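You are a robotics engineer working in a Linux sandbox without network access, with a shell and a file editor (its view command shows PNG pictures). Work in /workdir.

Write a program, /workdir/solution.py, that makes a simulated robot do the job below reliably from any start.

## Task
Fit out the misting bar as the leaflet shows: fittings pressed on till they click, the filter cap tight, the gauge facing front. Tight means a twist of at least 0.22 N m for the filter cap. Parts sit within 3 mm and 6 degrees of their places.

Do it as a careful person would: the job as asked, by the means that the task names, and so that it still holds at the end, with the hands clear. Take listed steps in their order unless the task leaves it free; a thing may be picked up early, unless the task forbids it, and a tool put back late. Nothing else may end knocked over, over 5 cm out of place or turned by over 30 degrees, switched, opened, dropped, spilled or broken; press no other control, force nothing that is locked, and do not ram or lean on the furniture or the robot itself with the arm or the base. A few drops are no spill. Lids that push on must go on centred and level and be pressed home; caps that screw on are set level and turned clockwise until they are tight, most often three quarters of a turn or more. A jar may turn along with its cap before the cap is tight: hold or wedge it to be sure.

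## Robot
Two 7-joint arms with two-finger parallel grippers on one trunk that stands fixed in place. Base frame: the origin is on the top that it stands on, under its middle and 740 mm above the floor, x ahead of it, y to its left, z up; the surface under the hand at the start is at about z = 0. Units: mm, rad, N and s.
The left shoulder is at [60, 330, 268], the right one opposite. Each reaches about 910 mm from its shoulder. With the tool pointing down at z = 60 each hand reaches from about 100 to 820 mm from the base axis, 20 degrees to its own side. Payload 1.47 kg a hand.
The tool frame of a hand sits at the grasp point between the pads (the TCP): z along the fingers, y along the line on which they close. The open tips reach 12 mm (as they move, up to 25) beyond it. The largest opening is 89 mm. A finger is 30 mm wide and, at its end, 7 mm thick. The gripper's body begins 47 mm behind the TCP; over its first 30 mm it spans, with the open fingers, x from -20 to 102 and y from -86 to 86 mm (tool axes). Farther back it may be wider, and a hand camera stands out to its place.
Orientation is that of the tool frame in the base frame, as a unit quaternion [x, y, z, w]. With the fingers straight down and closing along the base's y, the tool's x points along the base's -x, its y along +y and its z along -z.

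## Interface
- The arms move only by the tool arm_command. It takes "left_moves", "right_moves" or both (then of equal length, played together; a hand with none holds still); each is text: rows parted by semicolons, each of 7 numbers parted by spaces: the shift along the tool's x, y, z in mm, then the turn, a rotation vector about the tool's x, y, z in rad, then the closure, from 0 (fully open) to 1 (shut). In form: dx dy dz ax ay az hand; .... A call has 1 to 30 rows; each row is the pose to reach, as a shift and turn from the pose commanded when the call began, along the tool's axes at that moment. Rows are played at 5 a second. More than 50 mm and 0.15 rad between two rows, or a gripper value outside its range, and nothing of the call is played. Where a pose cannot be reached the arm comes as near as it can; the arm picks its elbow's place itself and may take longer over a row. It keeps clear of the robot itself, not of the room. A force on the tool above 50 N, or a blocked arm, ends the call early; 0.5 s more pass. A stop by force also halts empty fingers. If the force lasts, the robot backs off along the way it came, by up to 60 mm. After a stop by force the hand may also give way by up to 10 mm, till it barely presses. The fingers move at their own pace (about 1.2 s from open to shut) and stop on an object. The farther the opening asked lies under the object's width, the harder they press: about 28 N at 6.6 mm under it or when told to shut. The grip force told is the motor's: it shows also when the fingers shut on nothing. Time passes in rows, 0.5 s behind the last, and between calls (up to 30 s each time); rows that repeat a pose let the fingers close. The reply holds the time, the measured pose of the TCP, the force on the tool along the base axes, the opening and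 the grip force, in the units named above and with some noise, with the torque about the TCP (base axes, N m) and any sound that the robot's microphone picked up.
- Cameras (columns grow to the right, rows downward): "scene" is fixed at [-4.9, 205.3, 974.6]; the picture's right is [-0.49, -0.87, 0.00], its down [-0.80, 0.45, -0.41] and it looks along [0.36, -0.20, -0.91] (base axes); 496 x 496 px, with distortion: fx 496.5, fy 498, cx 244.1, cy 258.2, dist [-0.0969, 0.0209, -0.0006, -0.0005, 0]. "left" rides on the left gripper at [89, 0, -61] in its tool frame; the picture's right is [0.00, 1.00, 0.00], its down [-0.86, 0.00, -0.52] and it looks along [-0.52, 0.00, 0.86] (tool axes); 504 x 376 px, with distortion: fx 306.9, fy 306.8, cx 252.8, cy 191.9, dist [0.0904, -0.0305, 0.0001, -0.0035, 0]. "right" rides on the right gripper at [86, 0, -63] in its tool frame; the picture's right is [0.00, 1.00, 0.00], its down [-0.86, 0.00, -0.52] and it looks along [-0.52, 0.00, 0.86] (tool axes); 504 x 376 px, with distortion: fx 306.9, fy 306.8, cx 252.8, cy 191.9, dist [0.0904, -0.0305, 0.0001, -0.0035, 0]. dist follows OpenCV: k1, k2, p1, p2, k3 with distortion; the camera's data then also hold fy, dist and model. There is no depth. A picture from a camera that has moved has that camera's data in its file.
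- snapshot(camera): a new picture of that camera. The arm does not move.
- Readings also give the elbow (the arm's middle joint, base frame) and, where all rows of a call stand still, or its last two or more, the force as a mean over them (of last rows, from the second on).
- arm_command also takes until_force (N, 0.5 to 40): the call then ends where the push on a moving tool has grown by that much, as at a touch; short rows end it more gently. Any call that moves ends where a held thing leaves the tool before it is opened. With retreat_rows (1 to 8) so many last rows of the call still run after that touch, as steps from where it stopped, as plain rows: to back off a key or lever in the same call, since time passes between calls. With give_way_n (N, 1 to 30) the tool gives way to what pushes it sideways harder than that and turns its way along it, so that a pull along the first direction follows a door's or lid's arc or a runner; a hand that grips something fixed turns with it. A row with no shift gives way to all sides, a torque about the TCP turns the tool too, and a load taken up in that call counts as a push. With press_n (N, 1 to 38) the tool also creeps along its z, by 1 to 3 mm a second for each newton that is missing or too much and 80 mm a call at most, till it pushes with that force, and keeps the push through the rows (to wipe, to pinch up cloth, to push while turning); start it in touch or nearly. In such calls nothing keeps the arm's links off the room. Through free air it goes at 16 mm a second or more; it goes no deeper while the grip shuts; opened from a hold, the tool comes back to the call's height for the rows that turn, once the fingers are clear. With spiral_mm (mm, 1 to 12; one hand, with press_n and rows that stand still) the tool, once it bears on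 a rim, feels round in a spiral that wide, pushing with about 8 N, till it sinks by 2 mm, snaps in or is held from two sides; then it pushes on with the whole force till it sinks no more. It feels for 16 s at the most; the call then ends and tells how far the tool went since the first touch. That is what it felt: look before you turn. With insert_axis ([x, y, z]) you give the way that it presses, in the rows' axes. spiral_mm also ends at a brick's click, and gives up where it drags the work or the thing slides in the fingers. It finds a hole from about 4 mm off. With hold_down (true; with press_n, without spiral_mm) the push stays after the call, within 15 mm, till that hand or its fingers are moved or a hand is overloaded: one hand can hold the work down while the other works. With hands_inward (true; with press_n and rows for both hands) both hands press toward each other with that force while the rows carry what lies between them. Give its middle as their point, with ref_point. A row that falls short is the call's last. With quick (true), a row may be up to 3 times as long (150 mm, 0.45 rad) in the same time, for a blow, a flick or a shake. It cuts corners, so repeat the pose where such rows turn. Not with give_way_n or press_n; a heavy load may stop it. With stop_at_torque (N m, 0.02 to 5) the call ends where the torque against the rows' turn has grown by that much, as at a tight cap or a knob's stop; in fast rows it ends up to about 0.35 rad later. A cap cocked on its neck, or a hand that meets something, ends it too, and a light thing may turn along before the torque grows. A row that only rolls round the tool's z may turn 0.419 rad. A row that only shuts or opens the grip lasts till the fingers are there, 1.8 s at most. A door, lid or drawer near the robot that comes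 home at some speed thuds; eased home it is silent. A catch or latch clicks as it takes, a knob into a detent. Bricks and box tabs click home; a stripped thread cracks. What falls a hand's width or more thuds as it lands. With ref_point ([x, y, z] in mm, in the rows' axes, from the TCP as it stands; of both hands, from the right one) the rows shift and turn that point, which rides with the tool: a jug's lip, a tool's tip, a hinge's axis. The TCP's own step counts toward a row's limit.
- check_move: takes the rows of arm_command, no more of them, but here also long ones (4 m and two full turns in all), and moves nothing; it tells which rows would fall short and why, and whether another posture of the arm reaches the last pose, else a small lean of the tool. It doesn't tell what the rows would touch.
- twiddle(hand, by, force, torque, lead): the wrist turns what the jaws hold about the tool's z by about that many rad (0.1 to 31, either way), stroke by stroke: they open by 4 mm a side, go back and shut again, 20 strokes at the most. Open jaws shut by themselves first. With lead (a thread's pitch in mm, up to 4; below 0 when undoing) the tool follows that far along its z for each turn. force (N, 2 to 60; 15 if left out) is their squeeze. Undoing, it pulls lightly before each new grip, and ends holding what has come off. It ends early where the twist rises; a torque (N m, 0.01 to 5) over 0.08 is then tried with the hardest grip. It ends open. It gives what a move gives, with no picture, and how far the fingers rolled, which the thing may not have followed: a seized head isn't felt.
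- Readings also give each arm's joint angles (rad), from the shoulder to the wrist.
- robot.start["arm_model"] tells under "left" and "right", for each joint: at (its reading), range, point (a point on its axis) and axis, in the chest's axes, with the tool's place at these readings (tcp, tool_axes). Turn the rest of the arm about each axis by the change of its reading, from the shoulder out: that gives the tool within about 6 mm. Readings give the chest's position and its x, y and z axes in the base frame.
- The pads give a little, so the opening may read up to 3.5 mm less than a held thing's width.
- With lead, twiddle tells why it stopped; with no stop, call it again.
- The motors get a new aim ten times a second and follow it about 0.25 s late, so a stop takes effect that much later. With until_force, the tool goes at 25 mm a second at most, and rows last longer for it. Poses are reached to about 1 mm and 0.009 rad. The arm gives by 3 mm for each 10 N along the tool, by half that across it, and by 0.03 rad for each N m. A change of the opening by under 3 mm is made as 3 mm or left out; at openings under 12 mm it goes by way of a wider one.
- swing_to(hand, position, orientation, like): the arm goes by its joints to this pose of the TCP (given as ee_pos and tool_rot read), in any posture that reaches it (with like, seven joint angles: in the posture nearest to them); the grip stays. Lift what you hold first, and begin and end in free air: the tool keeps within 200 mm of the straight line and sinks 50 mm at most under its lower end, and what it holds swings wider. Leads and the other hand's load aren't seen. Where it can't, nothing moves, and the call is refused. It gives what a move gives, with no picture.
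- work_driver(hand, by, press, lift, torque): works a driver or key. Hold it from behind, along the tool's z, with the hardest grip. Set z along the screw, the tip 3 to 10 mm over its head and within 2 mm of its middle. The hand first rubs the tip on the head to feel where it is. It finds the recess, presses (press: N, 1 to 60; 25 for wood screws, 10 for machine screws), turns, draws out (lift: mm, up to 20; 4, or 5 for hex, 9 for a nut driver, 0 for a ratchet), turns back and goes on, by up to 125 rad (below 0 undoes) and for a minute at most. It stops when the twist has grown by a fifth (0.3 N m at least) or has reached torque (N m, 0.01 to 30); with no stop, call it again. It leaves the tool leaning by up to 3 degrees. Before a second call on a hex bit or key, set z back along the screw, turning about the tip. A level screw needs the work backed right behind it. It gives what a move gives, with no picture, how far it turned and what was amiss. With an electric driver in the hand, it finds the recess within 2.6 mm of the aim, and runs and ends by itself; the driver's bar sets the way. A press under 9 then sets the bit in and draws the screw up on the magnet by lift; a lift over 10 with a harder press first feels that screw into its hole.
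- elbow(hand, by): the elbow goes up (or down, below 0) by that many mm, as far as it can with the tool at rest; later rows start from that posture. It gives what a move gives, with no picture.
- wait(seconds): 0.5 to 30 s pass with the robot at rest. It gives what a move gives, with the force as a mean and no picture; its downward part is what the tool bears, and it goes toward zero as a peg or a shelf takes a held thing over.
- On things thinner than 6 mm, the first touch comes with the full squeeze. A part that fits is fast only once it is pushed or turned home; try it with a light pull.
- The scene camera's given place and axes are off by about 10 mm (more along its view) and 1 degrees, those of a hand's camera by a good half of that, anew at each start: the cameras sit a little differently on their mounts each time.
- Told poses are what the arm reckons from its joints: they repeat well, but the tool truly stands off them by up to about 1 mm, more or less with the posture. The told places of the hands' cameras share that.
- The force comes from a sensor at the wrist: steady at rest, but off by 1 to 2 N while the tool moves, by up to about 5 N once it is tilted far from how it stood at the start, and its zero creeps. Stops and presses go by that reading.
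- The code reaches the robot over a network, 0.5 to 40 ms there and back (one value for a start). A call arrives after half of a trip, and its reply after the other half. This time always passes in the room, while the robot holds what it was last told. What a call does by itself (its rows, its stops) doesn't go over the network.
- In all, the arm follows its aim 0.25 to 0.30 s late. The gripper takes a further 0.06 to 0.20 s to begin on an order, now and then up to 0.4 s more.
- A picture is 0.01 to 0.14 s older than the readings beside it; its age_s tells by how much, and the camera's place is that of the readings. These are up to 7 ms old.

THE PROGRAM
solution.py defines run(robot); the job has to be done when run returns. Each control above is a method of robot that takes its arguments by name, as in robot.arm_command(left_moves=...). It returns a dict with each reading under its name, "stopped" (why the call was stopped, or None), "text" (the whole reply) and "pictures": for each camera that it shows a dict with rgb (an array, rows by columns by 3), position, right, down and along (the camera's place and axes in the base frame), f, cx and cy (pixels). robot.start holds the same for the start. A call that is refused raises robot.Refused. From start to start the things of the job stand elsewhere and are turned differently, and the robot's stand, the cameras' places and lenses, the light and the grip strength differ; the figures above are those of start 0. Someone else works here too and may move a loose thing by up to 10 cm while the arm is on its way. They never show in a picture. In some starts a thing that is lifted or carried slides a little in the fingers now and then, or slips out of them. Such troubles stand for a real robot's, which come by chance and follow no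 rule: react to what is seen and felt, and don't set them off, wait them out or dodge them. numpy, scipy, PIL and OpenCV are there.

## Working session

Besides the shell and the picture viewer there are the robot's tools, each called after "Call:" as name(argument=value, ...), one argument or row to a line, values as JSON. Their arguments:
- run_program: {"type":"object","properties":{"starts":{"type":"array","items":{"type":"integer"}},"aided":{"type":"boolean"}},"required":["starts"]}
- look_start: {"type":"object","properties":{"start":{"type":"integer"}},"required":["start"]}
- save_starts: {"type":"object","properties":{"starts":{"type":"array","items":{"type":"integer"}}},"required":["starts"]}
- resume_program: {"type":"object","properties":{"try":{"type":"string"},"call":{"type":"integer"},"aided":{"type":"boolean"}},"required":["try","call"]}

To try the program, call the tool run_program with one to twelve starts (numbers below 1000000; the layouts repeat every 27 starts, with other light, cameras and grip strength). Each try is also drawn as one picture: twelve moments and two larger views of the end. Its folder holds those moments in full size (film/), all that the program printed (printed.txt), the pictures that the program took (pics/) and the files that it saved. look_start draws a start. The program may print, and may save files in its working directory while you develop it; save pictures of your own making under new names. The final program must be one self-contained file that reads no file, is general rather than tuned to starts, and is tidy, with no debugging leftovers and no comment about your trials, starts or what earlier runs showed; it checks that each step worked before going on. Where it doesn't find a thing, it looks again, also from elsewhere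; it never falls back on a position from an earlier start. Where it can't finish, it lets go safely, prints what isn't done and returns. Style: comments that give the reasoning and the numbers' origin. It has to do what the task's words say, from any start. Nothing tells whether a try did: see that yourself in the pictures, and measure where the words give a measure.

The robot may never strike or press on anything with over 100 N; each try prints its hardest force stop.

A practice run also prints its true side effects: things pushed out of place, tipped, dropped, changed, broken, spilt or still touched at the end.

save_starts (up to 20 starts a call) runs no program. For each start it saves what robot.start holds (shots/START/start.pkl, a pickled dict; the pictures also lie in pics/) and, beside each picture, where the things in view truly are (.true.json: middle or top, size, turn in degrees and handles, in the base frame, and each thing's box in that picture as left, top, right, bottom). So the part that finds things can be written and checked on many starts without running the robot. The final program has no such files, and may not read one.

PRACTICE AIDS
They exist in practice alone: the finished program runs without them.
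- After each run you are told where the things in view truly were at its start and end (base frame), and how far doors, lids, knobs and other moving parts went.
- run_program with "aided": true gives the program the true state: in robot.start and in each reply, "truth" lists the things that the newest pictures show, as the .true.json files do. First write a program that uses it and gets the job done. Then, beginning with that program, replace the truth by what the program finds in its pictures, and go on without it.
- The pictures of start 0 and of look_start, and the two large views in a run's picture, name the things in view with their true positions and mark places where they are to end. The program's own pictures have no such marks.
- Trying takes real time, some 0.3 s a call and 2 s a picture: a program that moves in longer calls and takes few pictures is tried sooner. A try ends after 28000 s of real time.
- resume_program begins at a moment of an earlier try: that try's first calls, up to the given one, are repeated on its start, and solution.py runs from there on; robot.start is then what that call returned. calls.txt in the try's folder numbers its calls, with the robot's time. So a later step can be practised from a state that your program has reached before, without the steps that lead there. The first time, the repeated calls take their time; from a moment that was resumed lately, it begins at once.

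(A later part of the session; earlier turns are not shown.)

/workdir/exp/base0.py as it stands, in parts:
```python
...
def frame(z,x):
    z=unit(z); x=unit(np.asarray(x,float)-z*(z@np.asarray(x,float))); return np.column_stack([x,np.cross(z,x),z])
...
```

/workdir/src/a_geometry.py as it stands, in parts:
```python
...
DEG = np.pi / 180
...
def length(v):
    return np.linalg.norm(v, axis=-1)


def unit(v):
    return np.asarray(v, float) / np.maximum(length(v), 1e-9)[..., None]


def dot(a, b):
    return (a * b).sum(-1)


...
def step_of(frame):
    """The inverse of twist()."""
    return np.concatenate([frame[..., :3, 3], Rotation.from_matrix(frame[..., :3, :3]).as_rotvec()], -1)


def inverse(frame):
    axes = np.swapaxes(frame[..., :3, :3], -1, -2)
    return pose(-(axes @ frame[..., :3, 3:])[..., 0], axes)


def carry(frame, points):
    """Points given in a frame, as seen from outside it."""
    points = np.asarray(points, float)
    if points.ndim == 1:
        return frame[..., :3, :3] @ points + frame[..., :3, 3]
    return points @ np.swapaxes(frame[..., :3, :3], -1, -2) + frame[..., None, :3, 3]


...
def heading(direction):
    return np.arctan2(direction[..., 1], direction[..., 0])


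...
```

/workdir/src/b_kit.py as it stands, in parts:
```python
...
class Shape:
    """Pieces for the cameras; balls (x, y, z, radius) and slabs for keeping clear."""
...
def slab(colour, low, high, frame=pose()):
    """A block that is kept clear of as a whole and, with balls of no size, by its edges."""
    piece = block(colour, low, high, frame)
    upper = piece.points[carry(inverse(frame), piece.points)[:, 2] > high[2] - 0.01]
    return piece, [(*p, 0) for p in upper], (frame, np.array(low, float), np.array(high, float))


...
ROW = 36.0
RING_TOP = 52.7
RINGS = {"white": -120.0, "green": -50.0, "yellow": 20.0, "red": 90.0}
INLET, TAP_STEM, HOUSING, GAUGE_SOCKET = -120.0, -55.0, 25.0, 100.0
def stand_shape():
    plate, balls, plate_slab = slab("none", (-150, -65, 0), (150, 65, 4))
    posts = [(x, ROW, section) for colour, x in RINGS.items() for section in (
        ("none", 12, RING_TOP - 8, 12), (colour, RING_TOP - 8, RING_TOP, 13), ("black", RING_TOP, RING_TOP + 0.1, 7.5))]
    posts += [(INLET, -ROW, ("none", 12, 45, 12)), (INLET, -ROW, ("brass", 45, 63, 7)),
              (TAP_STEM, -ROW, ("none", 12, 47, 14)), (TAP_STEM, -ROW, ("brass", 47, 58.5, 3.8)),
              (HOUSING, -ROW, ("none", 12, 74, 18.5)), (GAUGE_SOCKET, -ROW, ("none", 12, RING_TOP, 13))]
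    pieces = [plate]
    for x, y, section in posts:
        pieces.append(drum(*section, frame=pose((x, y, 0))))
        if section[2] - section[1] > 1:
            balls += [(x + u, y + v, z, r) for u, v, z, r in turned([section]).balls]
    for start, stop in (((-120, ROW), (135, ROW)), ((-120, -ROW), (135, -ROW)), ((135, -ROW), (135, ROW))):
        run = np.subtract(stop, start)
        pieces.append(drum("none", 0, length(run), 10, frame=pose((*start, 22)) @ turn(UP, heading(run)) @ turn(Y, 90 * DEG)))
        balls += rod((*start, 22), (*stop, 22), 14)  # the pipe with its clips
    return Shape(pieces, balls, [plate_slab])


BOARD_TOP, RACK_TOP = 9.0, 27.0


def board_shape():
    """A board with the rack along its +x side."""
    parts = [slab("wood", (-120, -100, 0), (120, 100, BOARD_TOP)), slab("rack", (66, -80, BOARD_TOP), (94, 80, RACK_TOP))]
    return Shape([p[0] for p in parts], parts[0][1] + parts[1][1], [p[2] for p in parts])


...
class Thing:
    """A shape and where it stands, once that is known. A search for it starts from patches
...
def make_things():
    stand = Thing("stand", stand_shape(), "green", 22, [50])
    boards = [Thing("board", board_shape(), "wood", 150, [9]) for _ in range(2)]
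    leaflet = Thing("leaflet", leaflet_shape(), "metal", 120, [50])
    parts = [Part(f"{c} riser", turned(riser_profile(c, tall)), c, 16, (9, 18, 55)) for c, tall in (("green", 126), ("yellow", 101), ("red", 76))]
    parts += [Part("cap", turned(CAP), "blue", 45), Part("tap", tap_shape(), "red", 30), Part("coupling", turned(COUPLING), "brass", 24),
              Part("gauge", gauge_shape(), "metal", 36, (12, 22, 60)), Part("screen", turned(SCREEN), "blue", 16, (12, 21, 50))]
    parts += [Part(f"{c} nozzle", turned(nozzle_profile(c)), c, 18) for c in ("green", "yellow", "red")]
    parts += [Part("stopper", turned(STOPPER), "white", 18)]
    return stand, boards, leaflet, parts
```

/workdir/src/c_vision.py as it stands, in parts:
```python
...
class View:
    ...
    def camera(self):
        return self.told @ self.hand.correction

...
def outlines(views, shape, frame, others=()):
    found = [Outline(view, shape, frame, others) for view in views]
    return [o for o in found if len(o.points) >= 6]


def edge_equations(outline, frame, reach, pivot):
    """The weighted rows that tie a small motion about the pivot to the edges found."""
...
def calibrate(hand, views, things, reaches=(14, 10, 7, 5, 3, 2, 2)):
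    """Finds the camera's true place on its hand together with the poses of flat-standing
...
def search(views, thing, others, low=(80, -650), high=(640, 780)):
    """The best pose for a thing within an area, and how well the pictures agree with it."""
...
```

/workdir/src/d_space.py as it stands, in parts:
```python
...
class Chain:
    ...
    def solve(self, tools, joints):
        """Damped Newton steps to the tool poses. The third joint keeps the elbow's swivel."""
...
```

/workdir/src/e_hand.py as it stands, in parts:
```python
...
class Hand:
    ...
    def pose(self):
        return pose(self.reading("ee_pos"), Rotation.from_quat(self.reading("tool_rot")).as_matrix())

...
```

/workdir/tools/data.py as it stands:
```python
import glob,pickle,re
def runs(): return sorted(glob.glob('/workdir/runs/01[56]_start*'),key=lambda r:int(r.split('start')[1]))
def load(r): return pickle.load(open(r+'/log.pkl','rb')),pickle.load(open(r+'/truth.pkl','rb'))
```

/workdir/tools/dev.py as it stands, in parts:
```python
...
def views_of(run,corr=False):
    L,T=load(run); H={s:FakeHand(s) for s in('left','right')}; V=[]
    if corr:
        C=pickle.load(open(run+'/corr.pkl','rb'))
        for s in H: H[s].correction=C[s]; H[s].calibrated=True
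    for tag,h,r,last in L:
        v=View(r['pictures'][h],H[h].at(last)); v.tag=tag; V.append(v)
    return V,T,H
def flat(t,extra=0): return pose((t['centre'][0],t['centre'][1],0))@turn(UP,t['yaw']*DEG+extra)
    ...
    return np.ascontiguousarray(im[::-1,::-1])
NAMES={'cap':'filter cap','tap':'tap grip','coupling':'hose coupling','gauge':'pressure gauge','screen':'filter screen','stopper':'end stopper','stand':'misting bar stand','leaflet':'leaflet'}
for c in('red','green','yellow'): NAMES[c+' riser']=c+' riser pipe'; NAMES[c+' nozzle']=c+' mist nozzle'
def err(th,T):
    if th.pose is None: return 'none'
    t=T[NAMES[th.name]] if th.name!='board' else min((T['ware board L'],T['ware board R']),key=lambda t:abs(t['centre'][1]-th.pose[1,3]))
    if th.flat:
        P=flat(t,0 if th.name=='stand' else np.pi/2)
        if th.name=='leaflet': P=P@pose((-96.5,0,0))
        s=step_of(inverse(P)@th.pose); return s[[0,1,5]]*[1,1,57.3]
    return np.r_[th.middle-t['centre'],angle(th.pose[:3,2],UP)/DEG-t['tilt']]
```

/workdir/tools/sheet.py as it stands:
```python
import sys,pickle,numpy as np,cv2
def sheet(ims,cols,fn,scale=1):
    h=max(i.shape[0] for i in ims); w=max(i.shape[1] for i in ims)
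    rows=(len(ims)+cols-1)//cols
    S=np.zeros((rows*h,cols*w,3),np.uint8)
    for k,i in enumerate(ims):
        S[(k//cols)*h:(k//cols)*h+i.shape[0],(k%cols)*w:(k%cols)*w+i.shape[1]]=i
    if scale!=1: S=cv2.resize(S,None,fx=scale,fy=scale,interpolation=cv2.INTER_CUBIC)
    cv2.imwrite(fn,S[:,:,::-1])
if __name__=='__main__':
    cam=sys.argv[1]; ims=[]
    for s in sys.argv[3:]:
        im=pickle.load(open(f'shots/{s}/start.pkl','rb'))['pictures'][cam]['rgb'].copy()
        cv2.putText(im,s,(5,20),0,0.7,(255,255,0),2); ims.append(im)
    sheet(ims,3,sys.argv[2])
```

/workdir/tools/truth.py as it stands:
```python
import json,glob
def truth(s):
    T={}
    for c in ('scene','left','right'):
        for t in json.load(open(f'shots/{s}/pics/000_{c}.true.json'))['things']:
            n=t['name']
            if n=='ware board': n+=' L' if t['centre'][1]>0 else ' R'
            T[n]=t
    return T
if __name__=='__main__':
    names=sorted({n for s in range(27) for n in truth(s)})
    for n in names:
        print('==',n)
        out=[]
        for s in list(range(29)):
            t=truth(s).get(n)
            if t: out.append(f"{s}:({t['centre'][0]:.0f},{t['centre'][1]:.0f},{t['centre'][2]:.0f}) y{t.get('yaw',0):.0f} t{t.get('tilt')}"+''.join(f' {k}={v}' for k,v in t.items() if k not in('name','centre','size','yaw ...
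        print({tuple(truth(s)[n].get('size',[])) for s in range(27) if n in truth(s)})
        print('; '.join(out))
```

View /workdir/view/a.png

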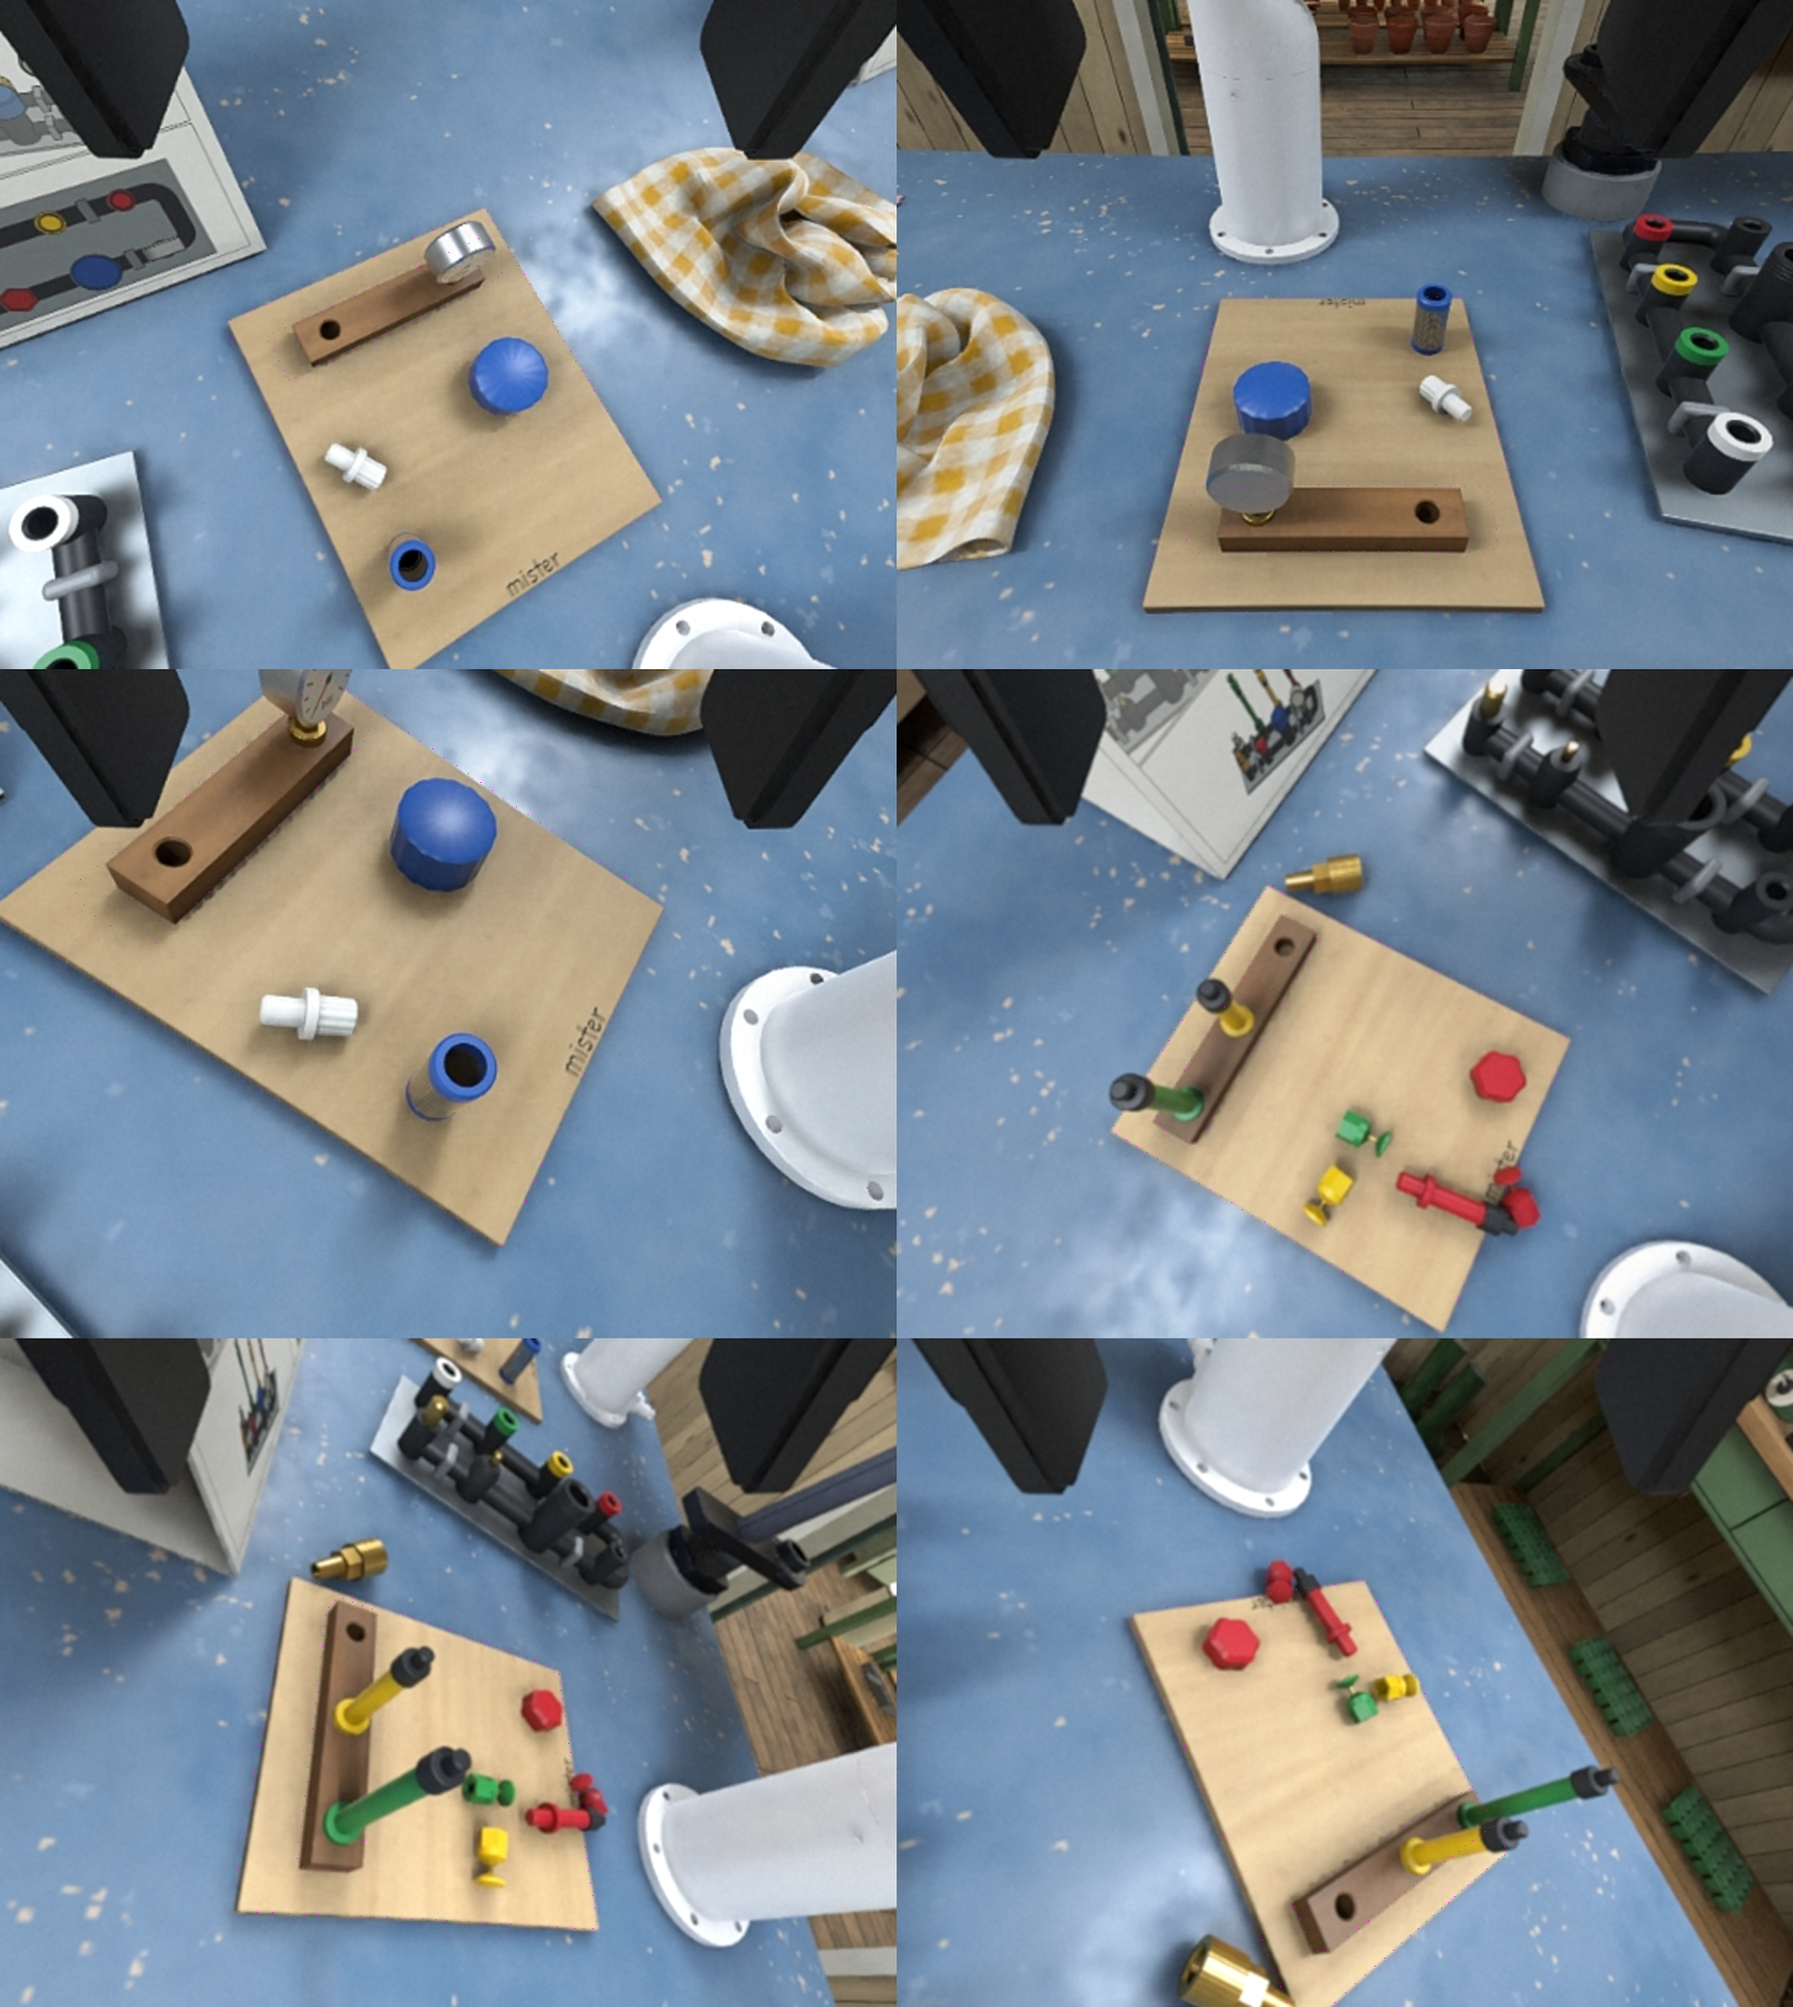

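```bash
cd /workdir; cat > tools/refine_stand.py <<'E'
exec(open('/workdir/tools/dev.py').read())
def board_side(half):
    parts = [slab("wood", (-120, -100, 0), (120, 100, BOARD_TOP)), slab("rack", (RX0, -half, BOARD_TOP), (RX1, half, RACK_TOP))]
    return Shape([p[0] for p in parts], parts[0][1] + parts[1][1], [p[2] for p in parts])
RX0,RX1=66,94
class Th:
    def __init__(s,shape,p): s.shape,s.pose=shape,p
    @property
    def middle(s): return carry(s.pose,s.shape.middle)
S=stand_shape(); B={'left':board_side(80),'right':board_side(65)}
# parameters: per piece 6
def prow(shape,o,frame,rate):
    loc=rate@frame[:3,:3]; J=np.zeros((len(loc),len(shape.pieces),6))
    for k in np.unique(o.pieces):
        m=o.pieces==k; p=shape.pieces[k]; d=o.points[m]-p.middle; h=np.ptp(p.corners[:,2]); t=d[:,2]/h+0.5
        if len(p.corners)>8:
            r=unit(d*[1,1,0]); J[m,k]=np.column_stack([loc[m,0],loc[m,1],loc[m,2]*(1-t),loc[m,2]*t,dot(loc[m],r),0*t])
        else:
            e=d/np.ptp(p.corners,axis=0)+0.5
            J[m,k]=np.column_stack([loc[m,0]*(1-e[:,0]),loc[m,0]*e[:,0],loc[m,1]*(1-e[:,1]),loc[m,1]*e[:,1],loc[m,2]*(1-t),loc[m,2]*t])
    return J.reshape(len(loc),-1)
nS=6*len(S.pieces); N=nS+24
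Hs=np.zeros((N,N)); bs=np.zeros(N); cs=[]
for run in runs():
    V,T,H=views_of(run,True)
    for side in H:
        h=H[side]; vs=[v for v in V if v.hand is h]
        st=Th(S,flat(T['misting bar stand'])); bd=Th(B[side],flat(T['ware board '+side[0].upper()],np.pi/2))
        calibrate(h,vs,[st,bd],(5,3,2))
        s0=step_of(inverse(flat(T['misting bar stand']))@st.pose); b0=step_of(inverse(flat(T['ware board '+side[0].upper()],np.pi/2))@bd.pose)
        c=step_of(h.correction); cs.append(c)
        print(run[-8:],side,'corr',c*[1,1,1,57,57,57],'stand',s0[[0,1,5]]*[1,1,57],'board',b0[[0,1,5]]*[1,1,57])
        A=[];y=[]
        for k,th in enumerate((st,bd)):
            for o in outlines(vs,th.shape,th.pose):
                rows,off=edge_equations(o,th.pose,2.5,th.middle); v=o.view
                F=np.zeros((len(rows),12+N)); F[:,3*k:3*k+3]=rows[:,[0,1,5]]
                F[:,6:12]=-np.hstack([rows[:,:3],rows[:,3:]+np.cross(th.middle-v.eye,rows[:,:3])])@np.kron(np.eye(2),v.camera[:3,:3])
                J=prow(th.shape,o,th.pose,rows[:,:3]); i0=12 if k==0 else 12+nS+12*(side=='right')
                F[:,i0:i0+J.shape[1]]=J; A.append(F); y.append(off)
        A=np.vstack(A); y=np.concatenate(y); M=A.T@A; b=A.T@y
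        # priors: truth poses (0.7mm), correction
        w=1/np.r_[1,1,.006,1,1,.006,4,4,4,.012,.012,.012]**2
        cur=np.r_[(st.pose-flat(T['misting bar stand']))[:2,3],s0[5],(bd.pose-flat(T['ware board '+side[0].upper()],np.pi/2))[:2,3],b0[5],c]
        M[:12,:12]+=np.diag(w); b[:12]-=w*cur
        K=np.linalg.solve(M[:12,:12],np.c_[M[:12,12:],b[:12]])
        Hs+=M[12:,12:]-M[12:,:12]@K[:,:-1]; bs+=b[12:]-M[12:,:12]@K[:,-1]
print('mean corr',np.mean(cs,0),np.std(cs,0))
x=np.linalg.solve(Hs+np.eye(N)/9,bs); sd=np.sqrt(np.diag(np.linalg.inv(Hs+np.eye(N)/9)))
for k,p in enumerate(S.pieces):
    if p.colour!='none': print(p.colour,p.middle,'dx dy dzlo dzhi dr',x[6*k:6*k+5],sd[6*k:6*k+5])
print(x[nS:].reshape(4,6))
E
time python3 tools/refine_stand.py
```

```text
5_start1 left corr [ 1.25  3.33  1.36 -0.02 -0.24  0.4 ] stand [-0.04 -0.09 -0.39] board [-0.2   0.29  0.14]
5_start1 right corr [-1.71 -4.41  4.85  0.02  0.6  -0.19] stand [-0.71  0.23 -0.18] board [-0.8  -0.45  0.28]
6_start3 left corr [-3.13 -2.2   9.48 -0.42  0.08 -0.57] stand [-1.28 -0.06 -0.21] board [ 1.56  0.9  -0.02]
6_start3 right corr [-5.39 -5.25  4.41  0.61  0.32 -0.15] stand [-1.98 -0.68 -0.11] board [1.96 0.29 0.23]
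6_start6 left corr [ 4.03  4.71 -0.58  0.14  0.28  0.03] stand [ 0.41  1.16 -0.03] board [ 1.06  0.72 -0.19]
6_start6 right corr [-4.39 -6.29  9.43 -0.06  0.23 -0.32] stand [ 0.63  0.14 -0.08] board [ 1.44 -0.49  0.19]
6_start7 left corr [-1.7  -1.09  1.19 -0.82  0.21 -0.05] stand [ 1.23 -1.38  0.41] board [2.22 1.14 0.02]
6_start7 right corr [-4.22  3.37 -8.3  -0.    0.2   0.09] stand [-0.1  -0.65  0.39] board [ 0.68 -0.35  0.06]
6_start8 left corr [ 0.01 -4.45 10.24 -0.13  0.4  -0.46] stand [-0.64 -1.37  0.37] board [0.24 1.82 0.04]
6_start8 right corr [-1.05 -1.3  13.03  0.44  0.04 -0.12] stand [-0.77  0.29  0.23] board [ 0.73 -1.47  0.37]
6_start9 left corr [ 5.16 -3.16  0.52  0.4   0.6  -0.32] stand [-1.22 -0.03 -0.37] board [-0.04  0.28 -0.18]
6_start9 right corr [-5.25  2.19  1.76 -0.61 -0.11  0.1 ] stand [-0.39  0.23 -0.17] board [-0.33 -0.23 -0.33]
_start10 left corr [ 6.61 -1.04 -2.74  0.73  0.04 -0.37] stand [-0.87  1.06  0.19] board [-0.57  1.63  0.1 ]
_start10 right corr [ 4.33  2.16 -1.08 -0.35 -0.04  0.21] stand [ 0.27  0.99 -0.07] board [0.74 0.15 0.43]
_start12 left corr [ 5.74 -1.57 -2.77 -0.14 -0.07 -0.13] stand [-0.05 -0.76  0.49] board [-0.77  0.76  0.01]
_start12 right corr [-0.37 -6.73  4.86  0.17  0.07 -0.12] stand [-0.5   0.95  0.55] board [1.17 0.56 0.05]
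_start13 left corr [ 3.77  1.19  3.5   0.33 -0.14  0.38] stand [ 0.59 -0.02 -0.31] board [ 0.33  0.17 -0.01]
_start13 right corr [-1.43 -0.53  3.13  0.13  0.11  0.08] stand [ 0.3  -0.42 -0.37] board [ 0.05 -1.66  0.13]
_start16 left corr [ 3.15  0.3  -1.61 -0.2   0.79 -0.24] stand [-1.07  0.08  0.46] board [ 0.18  0.1  -0.1 ]
_start16 right corr [ 0.62  0.78 -3.17  0.4   0.32  0.12] stand [-0.76 -0.62  0.24] board [ 0.62 -0.95 -0.12]
_start19 left corr [ 0.36 -1.1   2.16  0.31  0.46  0.28] stand [-0.09 -0.49 -0.28] board [ 0.72 -0.06 -0.52]
_start19 right corr [ 8.13 -6.84 -5.79 -0.68  0.24 -0.36] stand [-0.59  1.74 -0.13] board [ 2.28 -0.02 -0.  ]
_start20 left corr [-3.95  0.58  3.59  0.36 -0.08  0.17] stand [0.34 1.11 0.2 ] board [-0.2  -0.6  -0.09]
_start20 right corr [-0.11 -3.05  3.86 -0.16  0.44 -0.47] stand [ 0.26 -0.49  0.43] board [ 0.17  0.93 -0.04]
_start22 left corr [-3.59  5.07 -0.71 -0.53 -0.21  0.81] stand [-0.57  0.73 -0.25] board [ 1.1   0.72 -0.01]
_start22 right corr [-1.76 -1.27  0.48  0.04  0.11 -0.19] stand [-1.23  1.62 -0.13] board [ 1.04 -0.88 -0.01]
_start24 left corr [-2.49  1.19 13.01 -0.25  0.27  0.28] stand [ 0.1  -0.88  0.42] board [-1.18  0.66  0.09]
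_start24 right corr [ 2.75  1.95  3.66 -0.12 -0.36  0.38] stand [-1.14 -1.33  0.39] board [-0.42  1.03  0.26]
mean corr [ 0.19 -0.84  2.42 -0.    0.   -0.  ] [3.72 3.27 5.11 0.01 0.   0.01]
white [-120.    36.    48.7] dx dy dzlo dzhi dr [-0.32 -0.11 -0.8   0.01 -0.16] [0.19 0.23 0.06 0.06 0.02]
black [-120.     36.     52.75] dx dy dzlo dzhi dr [-0.39 -0.08 -0.12 -0.71  0.2 ] [0.19 0.23 0.07 0.07 0.03]
green [-50.   36.   48.7] dx dy dzlo dzhi dr [-0.42 -0.05 -0.85 -0.44 -0.15] [0.19 0.19 0.06 0.06 0.02]
black [-50.    36.    52.75] dx dy dzlo dzhi dr [-0.38 -0.05 -0.22 -0.84  0.08] [0.19 0.2  0.09 0.09 0.03]
yellow [20.  36.  48.7] dx dy dzlo dzhi dr [-0.35  0.03 -0.85 -0.19 -0.17] [0.19 0.19 0.06 0.06 0.02]
black [20.   36.   52.75] dx dy dzlo dzhi dr [-0.38  0.01 -0.27 -0.55  0.03] [0.19 0.19 0.1  0.09 0.04]
red [90.  36.  48.7] dx dy dzlo dzhi dr [-0.36  0.05 -0.81 -0.18 -0.2 ] [0.19 0.21 0.05 0.05 0.02]
black [90.   36.   52.75] dx dy dzlo dzhi dr [-0.32  0.06 -0.24 -0.78  0.05] [0.19 0.21 0.08 0.08 0.03]
brass [-120.  -36.   54.] dx dy dzlo dzhi dr [-0.23 -0.1  -1.06 -1.01 -0.16] [0.2  0.23 0.16 0.14 0.04]
brass [-55.   -36.    52.75] dx dy dzlo dzhi dr [-0.33  0.02 -0.71 -1.09 -0.26] [0.2  0.2  0.15 0.19 0.05]
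[[ 0.53 -0.28  0.74 -0.05 -0.35 -0.65]
 [ 0.11 -0.05  0.54  0.11 -0.39 -1.05]
 [ 0.93 -0.09  0.37 -0.51 -0.72 -1.02]
 [ 0.47  0.29  0.06 -0.21 -0.82 -1.36]]
real	0m18.862s
user	0m20.785s
sys	0m0.444s
```

```bash
cd /workdir; python3 - <<'E'
s=open('src/b_kit.py').read()
s=s.replace("RING_TOP = 52.7","RING_TOP = 52.3").replace('("black", RING_TOP, RING_TOP + 0.1, 7.5)','("black", RING_TOP - 0.3, RING_TOP + 0.02, 7.6)')
s=s.replace('(colour, RING_TOP - 8, RING_TOP, 13)','(colour, 44, RING_TOP, 12.85)').replace('("none", 12, RING_TOP - 8, 12)','("none", 12, 44, 12)')
s=s.replace('("none", 12, 45, 12)), (INLET, -ROW, ("brass", 45, 63, 7))','("none", 12, 44, 12)), (INLET, -ROW, ("brass", 44, 62, 6.9))')
s=s.replace('("none", 12, 47, 14)), (TAP_STEM, -ROW, ("brass", 47, 58.5, 3.8))','("none", 12, 46, 14)), (TAP_STEM, -ROW, ("brass", 46, 57.5, 3.6))')
s=s.replace("BOARD_TOP, RACK_TOP = 9.0, 27.0","BOARD_TOP, RACK_TOP = 8.5, 26.3")
s=s.replace('def board_shape():','def board_shape(rack_length):').replace('(66, -80, BOARD_TOP), (94, 80, RACK_TOP)','(66, -rack_length / 2, BOARD_TOP), (94, rack_length / 2, RACK_TOP)')
s=s.replace('''[Thing("board", board_shape(), "wood", 150, [9]) for _ in range(2)]''','''[Thing("board", board_shape(rack_length), "wood", 150, [9]) for rack_length in (160, 130)]''')
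open('src/b_kit.py','w').write(s)
E
python3 - <<'E'
import sys,json,pickle,glob
sys.path.insert(0,'/workdir/tools')
import os; os.chdir('/workdir')
from data import *
for r in runs():
    T=pickle.load(open(r+'/truth.pkl','rb'))
    print(r[-8:],'other',T.get('other',{}).get('centre'),T.get('other',{}).get('size'),T.get('other',{}).get('yaw'),'leaflet',T['leaflet']['centre'],T['leaflet']['yaw'],'towel',T['tea towel']['centre'],T['tea towel'].get('top_z'),'R',T['ware board R']['centre'], [n for n in T if n not in ('other','leaflet','tea towel') and 'mist' not in n and 'riser' not in n and 'filter' not in n and 'board' not in n][3:])
E
```

```text
5_start1 other None None None leaflet [552.0, 23.0, 133.0] -89.0 towel [283.0, -554.0, 18.0] 58.0 R [308.0, -265.0, 13.0] ['hose coupling']
6_start3 other None None None leaflet [570.0, -7.0, 133.0] -94.0 towel [283.0, -554.0, 18.0] 58.0 R [301.0, -295.0, 13.0] ['hose coupling', 'teal thumb pot']
6_start6 other None None None leaflet [562.0, -3.0, 133.0] -87.0 towel [283.0, -554.0, 18.0] 58.0 R [312.0, -309.0, 13.0] ['tap grip']
6_start7 other None None None leaflet [559.0, -17.0, 133.0] -87.0 towel [283.0, -554.0, 18.0] 58.0 R [288.0, -315.0, 13.0] ['hose coupling']
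6_start8 other None None None leaflet [558.0, 1.0, 133.0] -91.0 towel [283.0, -554.0, 18.0] 58.0 R [299.0, -263.0, 13.0] ['hose coupling']
6_start9 other None None None leaflet [572.0, -138.0, 133.0] -88.0 towel [283.0, -654.0, 18.0] 58.0 R [305.0, -392.0, 13.0] ['hose coupling']
_start10 other None None None leaflet [559.0, -6.0, 133.0] -88.0 towel [283.0, -554.0, 18.0] 58.0 R [301.0, -301.0, 13.0] ['hose coupling']
_start12 other None None None leaflet [564.0, 7.0, 133.0] -85.0 towel [283.0, -554.0, 18.0] 58.0 R [305.0, -293.0, 13.0] ['hose coupling']
_start13 other None None None leaflet [569.0, -16.0, 133.0] -85.0 towel [283.0, -554.0, 18.0] 58.0 R [287.0, -298.0, 13.0] ['hose coupling']
_start16 other None None None leaflet [584.0, -59.0, 133.0] -89.0 towel [283.0, -654.0, 18.0] 58.0 R [310.0, -390.0, 13.0] ['hose coupling']
_start19 other None None None leaflet [479.0, -680.0, 133.0] -90.0 towel [283.0, -304.0, 18.0] 58.0 R [308.0, -55.0, 13.0] ['hose coupling']
_start20 other None None None leaflet [576.0, -45.0, 133.0] -88.0 towel [283.0, -554.0, 18.0] 58.0 R [306.0, -280.0, 13.0] ['hose coupling']
_start22 other [479.0, -730.0, 133.0] [420.0, 193.0, 265.0] -90.0 leaflet [565.0, 152.0, 133.0] -91.0 towel [283.0, -354.0, 18.0] 58.0 R [292.0, -101.0, 13.0] ['end stopper']
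_start24 other None None None leaflet [567.0, -75.0, 133.0] -93.0 towel [283.0, -554.0, 18.0] 58.0 R [317.0, -310.0, 13.0] ['end stopper']
```

```bash
cd /workdir; cat >> tools/dev.py <<'E'
def furniture(T):
    stand,boards,leaflet,parts=make_things()
    stand.pose=flat(T['misting bar stand'])
    for b,s in zip(boards,'LR'): b.pose=flat(T['ware board '+s],np.pi/2)
    if T['leaflet']['centre'][1]<-400: T['leaflet']=dict(T['leaflet'],centre=[565,250,133])
    leaflet.pose=flat(T['leaflet'],np.pi/2)@pose((-96.5,0,0))
    return stand,boards,leaflet,parts
E
cat > /tmp/t2.py <<'E'
exec(open('/workdir/tools/dev.py').read())
for run in runs()[int(sys.argv[1])::2]:
    V,T,H=views_of(run,True)
    stand,boards,leaflet,parts=furniture(T)
    for h,b in zip(H.values(),boards): calibrate(h,[v for v in V if v.hand is h],[stand,b],(5,3,2))
    pickle.dump({s:H[s].correction for s in H},open(run+'/corr.pkl','wb'))
    use=[v for v in V if v.tag in('high','stand','board')]
    t0=time.time(); out=[]
    for p in parts:
        p.pose,a=search(use,p,[stand,*boards,leaflet,*parts])
        e=err(p,T)
        bad=isinstance(e,str) or length(e[:3])>3 or abs(e[3])>8
        out.append(f"{p.name} {a:.2f}"+(f" BAD {e}" if bad else ''))
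    print(run[-8:],f'{time.time()-t0:.0f}s','; '.join(out),flush=True)
    pickle.dump({p.name:p.pose for p in parts},open(run+'/found.pkl','wb'))
E
export OMP_NUM_THREADS=1 OPENBLAS_NUM_THREADS=1; python3 /tmp/t2.py 0 > /tmp/o0 & python3 /tmp/t2.py 1 > /tmp/o1; wait; cat /tmp/o0 /tmp/o1
```

```text
5_start1 12s green riser 0.68; yellow riser 0.64; red riser 0.69; cap 0.47 BAD [-1.67  0.16 -0.92 65.12]; tap 0.79 BAD [  0.62   0.52  -1.32 121.26]; coupling 0.43; gauge 0.29 BAD [10.46 21.94 -5.84  0.62]; screen 0.24 BAD [136.33  69.31 -14.54 124.33]; green nozzle 0.75; yellow nozzle 0.75; red nozzle 0.78; stopper 0.72
6_start6 13s green riser 0.70; yellow riser 0.69; red riser 0.79; cap 0.28 BAD [-0.05 -3.85  3.45 55.57]; tap 0.88; coupling 0.66 BAD [ 47.08 127.88  12.5  -88.13]; gauge 0.48; screen 0.51 BAD [-132.1     3.41    0.29  -59.24]; green nozzle 0.74; yellow nozzle 0.74; red nozzle 0.82; stopper 0.63
6_start8 13s green riser 0.59; yellow riser 0.64; red riser 0.71; cap 0.39 BAD [  0.21  -2.01  -0.27 123.81]; tap 0.78 BAD [ 0.67  1.9  -3.47 28.02]; coupling 0.57 BAD [ -8.8  125.05  11.24 -83.2 ]; gauge 0.48 BAD [ 0.23  4.83 -0.1  22.03]; screen 0.47 BAD [-0.15 -1.65 -3.88  1.43]; green nozzle 0.59 BAD [  5.4    3.52 -10.49  80.02]; yellow nozzle 0.60 BAD [ -1.47  -4.12  -5.29 -74.19]; red nozzle 0.76; stopper 0.61
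_start10 13s green riser 0.53; yellow riser 0.66; red riser 0.65; cap 0.37 BAD [ 0.63  0.99 -1.78 79.19]; tap 0.80 BAD [ -0.82   1.51  -3.   171.22]; coupling 0.55 BAD [-28.36  56.89   4.75 -83.85]; gauge 0.34; screen 0.48 BAD [  87.23 -144.88  -31.6    11.08]; green nozzle 0.67 BAD [-10.15   3.87  -8.75  76.92]; yellow nozzle 0.60 BAD [ -85.11 -821.26   -7.33  -41.61]; red nozzle 0.67 BAD [-2.16  9.77 -9.25 66.66]; stopper 0.47
_start13 14s green riser 0.60; yellow riser 0.60; red riser 0.72; cap 0.35 BAD [-0.68  1.11 -2.76 91.68]; tap 0.71; coupling 0.45 BAD [111.31 -58.53  -3.22 -85.17]; gauge 0.43 BAD [ 0.6   2.21 -2.36  1.52]; screen 0.50; green nozzle 0.77; yellow nozzle 0.44 BAD [121.36  -9.89   8.73  63.93]; red nozzle 0.55 BAD [-9.11 -1.92 -5.73 52.3 ]; stopper 0.72
_start19 14s green riser 0.64; yellow riser 0.63; red riser 0.71; cap 0.34 BAD [ 1.8   0.29 -1.53 89.73]; tap 0.69; coupling 0.61; gauge 0.18 BAD [ -0.03 -27.44   5.45   7.08]; screen 0.37; green nozzle 0.78; yellow nozzle 0.74; red nozzle 0.39 BAD [ -4.94  -2.83   4.   -80.33]; stopper 0.45 BAD [  1.52   0.1   -0.26 -12.1 ]
_start22 13s green riser 0.62; yellow riser 0.66; red riser 0.71; cap 0.37 BAD [ 1.13 -1.71 -1.   69.92]; tap 0.63 BAD [ 0.49 -0.17 -2.36 22.71]; coupling 0.66 BAD [150.83 -44.55 -10.08   2.59]; gauge 0.51; screen 0.34 BAD [  0.89  -0.16  -3.72 178.44]; green nozzle 0.75; yellow nozzle 0.45 BAD [ 5.62  1.66  6.27 72.79]; red nozzle 0.65 BAD [-4.98  5.41 -8.14 72.67]; stopper 0.73
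6_start3 13s green riser 0.57; yellow riser 0.62; red riser 0.76; cap 0.39 BAD [  1.78  -1.17  -2.67 105.2 ]; tap 0.70 BAD [  0.72   0.75  -3.77 139.09]; coupling 0.68 BAD [225.33 -47.68  11.89 -85.54]; gauge 0.16 BAD [-340.36  671.95  -23.58  -62.92]; screen 0.35 BAD [-118.35 -126.93   -9.13  172.89]; green nozzle 0.57 BAD [ 5.54 -3.   -8.19 70.48]; yellow nozzle 0.73; red nozzle 0.58 BAD [ 8.9  -4.07 -9.34 68.58]; stopper 0.74
6_start7 13s green riser 0.59; yellow riser 0.56; red riser 0.67 BAD [ 2.69  1.36 -0.96 -0.22]; cap 0.40 BAD [ 1.09 -0.69 -1.64 64.32]; tap 0.72 BAD [  2.19   0.43  -3.72 135.26]; coupling 0.49 BAD [194.4  -57.99   5.15 -85.69]; gauge 0.24 BAD [  2.8   -1.19   5.39 -22.62]; screen 0.33 BAD [ 2.06  0.79 -4.89  7.74]; green nozzle 0.55 BAD [ 6.79  6.9  -8.53 79.83]; yellow nozzle 0.71; red nozzle 0.73; stopper 0.63
6_start9 13s green riser 0.68; yellow riser 0.67; red riser 0.74; cap 0.53 BAD [ -0.75  -0.38  -3.33 175.51]; tap 0.80 BAD [ -0.56  -0.6   -1.64 161.03]; coupling 0.56 BAD [ -1.23 116.84  11.77 -84.66]; gauge 0.36 BAD [ -2.68 -26.43  -2.34   0.35]; screen 0.37 BAD [109.79 230.95 -14.4   61.03]; green nozzle 0.81; yellow nozzle 0.70 BAD [-3.22  6.72 -8.4  84.89]; red nozzle 0.85; stopper 0.66
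_start12 13s green riser 0.67; yellow riser 0.67; red riser 0.76; cap 0.54 BAD [ -0.18   0.34  -4.1  177.61]; tap 0.74 BAD [-0.74  0.62 -1.78  9.68]; coupling 0.47 BAD [  6.78 106.43   8.05 -74.01]; gauge 0.15 BAD [ 8.97 22.68 12.97 35.26]; screen 0.57; green nozzle 0.42 BAD [-7.16  4.04 -4.45 65.92]; yellow nozzle 0.52 BAD [190.01 133.47   6.94 -85.87]; red nozzle 0.80; stopper 0.68
_start16 14s green riser 0.62; yellow riser 0.65; red riser 0.80; cap 0.42 BAD [ -0.44   0.83   0.5  125.92]; tap 0.90; coupling 0.51 BAD [178.42 134.08  12.49 -82.02]; gauge 0.39 BAD [ 10.79 -12.61  -2.6    2.5 ]; screen 0.53; green nozzle 0.51 BAD [196.6   81.45   5.62  69.67]; yellow nozzle 0.75; red nozzle 0.65 BAD [ 6.68 -5.42 -8.45 70.4 ]; stopper 0.72
_start20 13s green riser 0.66; yellow riser 0.71; red riser 0.71; cap 0.41 BAD [-0.07  1.78  0.3  51.26]; tap 0.74 BAD [ -0.32  -0.69  -2.76 165.5 ]; coupling 0.46 BAD [-2.2  -1.3  -1.56  9.3 ]; gauge 0.43 BAD [-1.07 -3.71 -2.27 15.2 ]; screen 0.49 BAD [-0.14  0.57 -4.2   3.63]; green nozzle 0.72; yellow nozzle 0.75; red nozzle 0.82; stopper 0.65
_start24 13s green riser 0.63; yellow riser 0.69; red riser 0.72; cap 0.51 BAD [ -0.12   1.03  -3.47 178.55]; tap 0.81 BAD [ -1.2    0.42  -2.04 174.75]; coupling 0.62; gauge 0.58; screen 0.26 BAD [-10.56 -72.64 -19.16  11.14]; green nozzle 0.57 BAD [124.91  56.58   1.99  64.44]; yellow nozzle 0.71; red nozzle 0.48 BAD [ -4.57   4.92   4.23 -63.08]; stopper 0.70
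```

```bash
cd /workdir; python3 - <<'E'
import sys; sys.path.insert(0,'tools')
from truth import truth
T=[truth(s) for s in range(27)]
for n in sorted({n for t in T for n in t}):
    if any(k in n for k in('riser','nozzle','filter','tap','coup','gauge','stopper')):
        print(n,' '.join(f"{t[n]['tilt']}/{t[n]['centre'][2]:.0f}" if n in t else '-' for t in T))
E
cat > /tmp/t3.py <<'E'
exec(open('/workdir/tools/dev.py').read())
for run in runs()[:6]:
    T=pickle.load(open(run+'/truth.pkl','rb')); F=pickle.load(open(run+'/found.pkl','rb'))
    for p in make_things()[3]:
        p.pose=F[p.name]; e=err(p,T); t=T[NAMES[p.name]]
        if t['tilt']>50 and length(e[:3])<3 and abs(e[3])<8: print(p.name,t['yaw'],round(heading(p.pose[:3,2])/DEG),(round(heading(p.pose[:3,2])/DEG-t['yaw'])+180)%360-180,end=' | ')
E
python3 /tmp/t3.py
```

```text
end stopper 99/20 99/20 99/11 99/20 - 99/20 99/11 99/20 99/20 99/11 99/11 99/20 99/20 99/20 99/20 99/20 99/20 99/20 99/11 99/11 99/11 99/20 - 99/20 - 99/20 99/20
filter cap 0/22 0/22 0/22 - 0/22 0/22 0/22 0/22 0/22 0/22 0/22 0/22 0/22 0/22 0/22 0/22 0/22 0/22 0/22 0/22 0/22 0/22 - 0/22 0/22 0/22 0/22
filter screen 0/34 0/34 0/34 0/25 0/34 90/11 90/11 0/34 0/34 0/34 0/34 0/34 90/11 90/11 90/11 - 90/11 0/34 0/34 - 0/34 0/34 0/34 0/34 0/34 0/34 0/34
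green mist nozzle 91/18 91/9 91/9 91/18 90/18 90/9 - 90/18 90/18 73/14 91/18 90/18 110/13 90/9 91/18 90/18 90/18 108/13 109/13 128/16 91/9 91/9 91/9 91/18 91/18 90/18 91/18
green riser pipe 0/74 0/74 0/74 0/74 0/74 0/74 0/74 0/74 0/74 0/74 0/74 0/74 0/74 0/74 0/74 0/74 0/74 0/74 0/74 0/74 0/74 0/74 0/74 0/74 0/74 0/74 0/74
hose coupling 90/13 90/21 90/13 90/13 90/14 90/21 90/13 - 90/14 87/14 90/21 90/13 77/19 - - 78/19 90/13 90/21 90/21 90/21 90/21 90/13 0/36 90/21 90/21 90/21 90/21
pressure gauge 0/47 90/19 0/45 81/13 94/17 90/19 0/47 78/14 0/47 90/19 106/19 0/47 103/20 90/19 0/47 0/47 90/19 0/47 0/47 78/13 0/47 97/17 0/47 78/14 0/47 90/19 0/47
red mist nozzle 90/18 91/18 91/18 91/18 90/18 91/9 128/16 91/9 72/14 90/9 91/18 90/18 128/16 115/14 90/9 91/18 91/18 91/18 91/18 90/18 0/25 91/18 90/18 90/9 91/9 90/9 91/9
red riser pipe 79/14 93/18 92/19 92/10 92/19 92/19 92/19 92/19 93/19 92/10 92/19 92/10 92/19 93/10 92/10 92/19 104/15 84/16 92/19 92/19 - 93/10 97/17 92/19 92/10 92/19 92/19
tap grip 0/8 30/15 0/17 0/17 0/17 - - 26/14 0/17 0/17 0/17 22/13 0/17 30/15 - 0/17 0/8 0/8 0/17 0/8 0/17 29/15 0/17 0/17 0/17 0/17 28/15
yellow mist nozzle 90/9 90/18 91/18 91/18 91/9 91/9 91/18 - 91/18 91/18 112/14 91/9 91/9 91/18 91/9 91/9 91/18 91/18 90/9 91/9 91/18 91/18 91/9 91/18 91/9 72/14 90/18
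yellow riser pipe 0/61 0/61 0/61 0/61 0/61 0/61 0/61 0/61 0/61 0/61 0/61 0/61 0/61 0/61 0/61 0/61 0/61 0/61 0/61 0/61 0/61 0/61 0/61 0/61 0/61 0/61 0/61
red riser 20.0 -56 -76 | coupling 67.0 -23 -90 | green nozzle -121.0 -30 91 | yellow nozzle -19.0 71 90 | red nozzle 86.0 -2 -88 | stopper -152.0 -101 51 | red riser -29.0 -121 -92 | yellow nozzle 120.0 120 0 | stopper 113.0 40 -73 | red riser -97.0 -19 78 | green nozzle 167.0 78 -89 | yellow nozzle -112.0 160 -88 | red nozzle 29.0 47 18 | stopper 127.0 -144 89 | yellow nozzle 78.0 -10 -88 | red nozzle -39.0 48 87 | stopper -179.0 -128 51 | red riser -94.0 -171 -77 | red nozzle 92.0 -34 -126 | stopper -95.0 -145 -50 | red riser 127.0 -147 86 | green nozzle 149.0 -24 -173 | red nozzle -139.0 -49 90 | stopper -168.0 -69 99 | 
```

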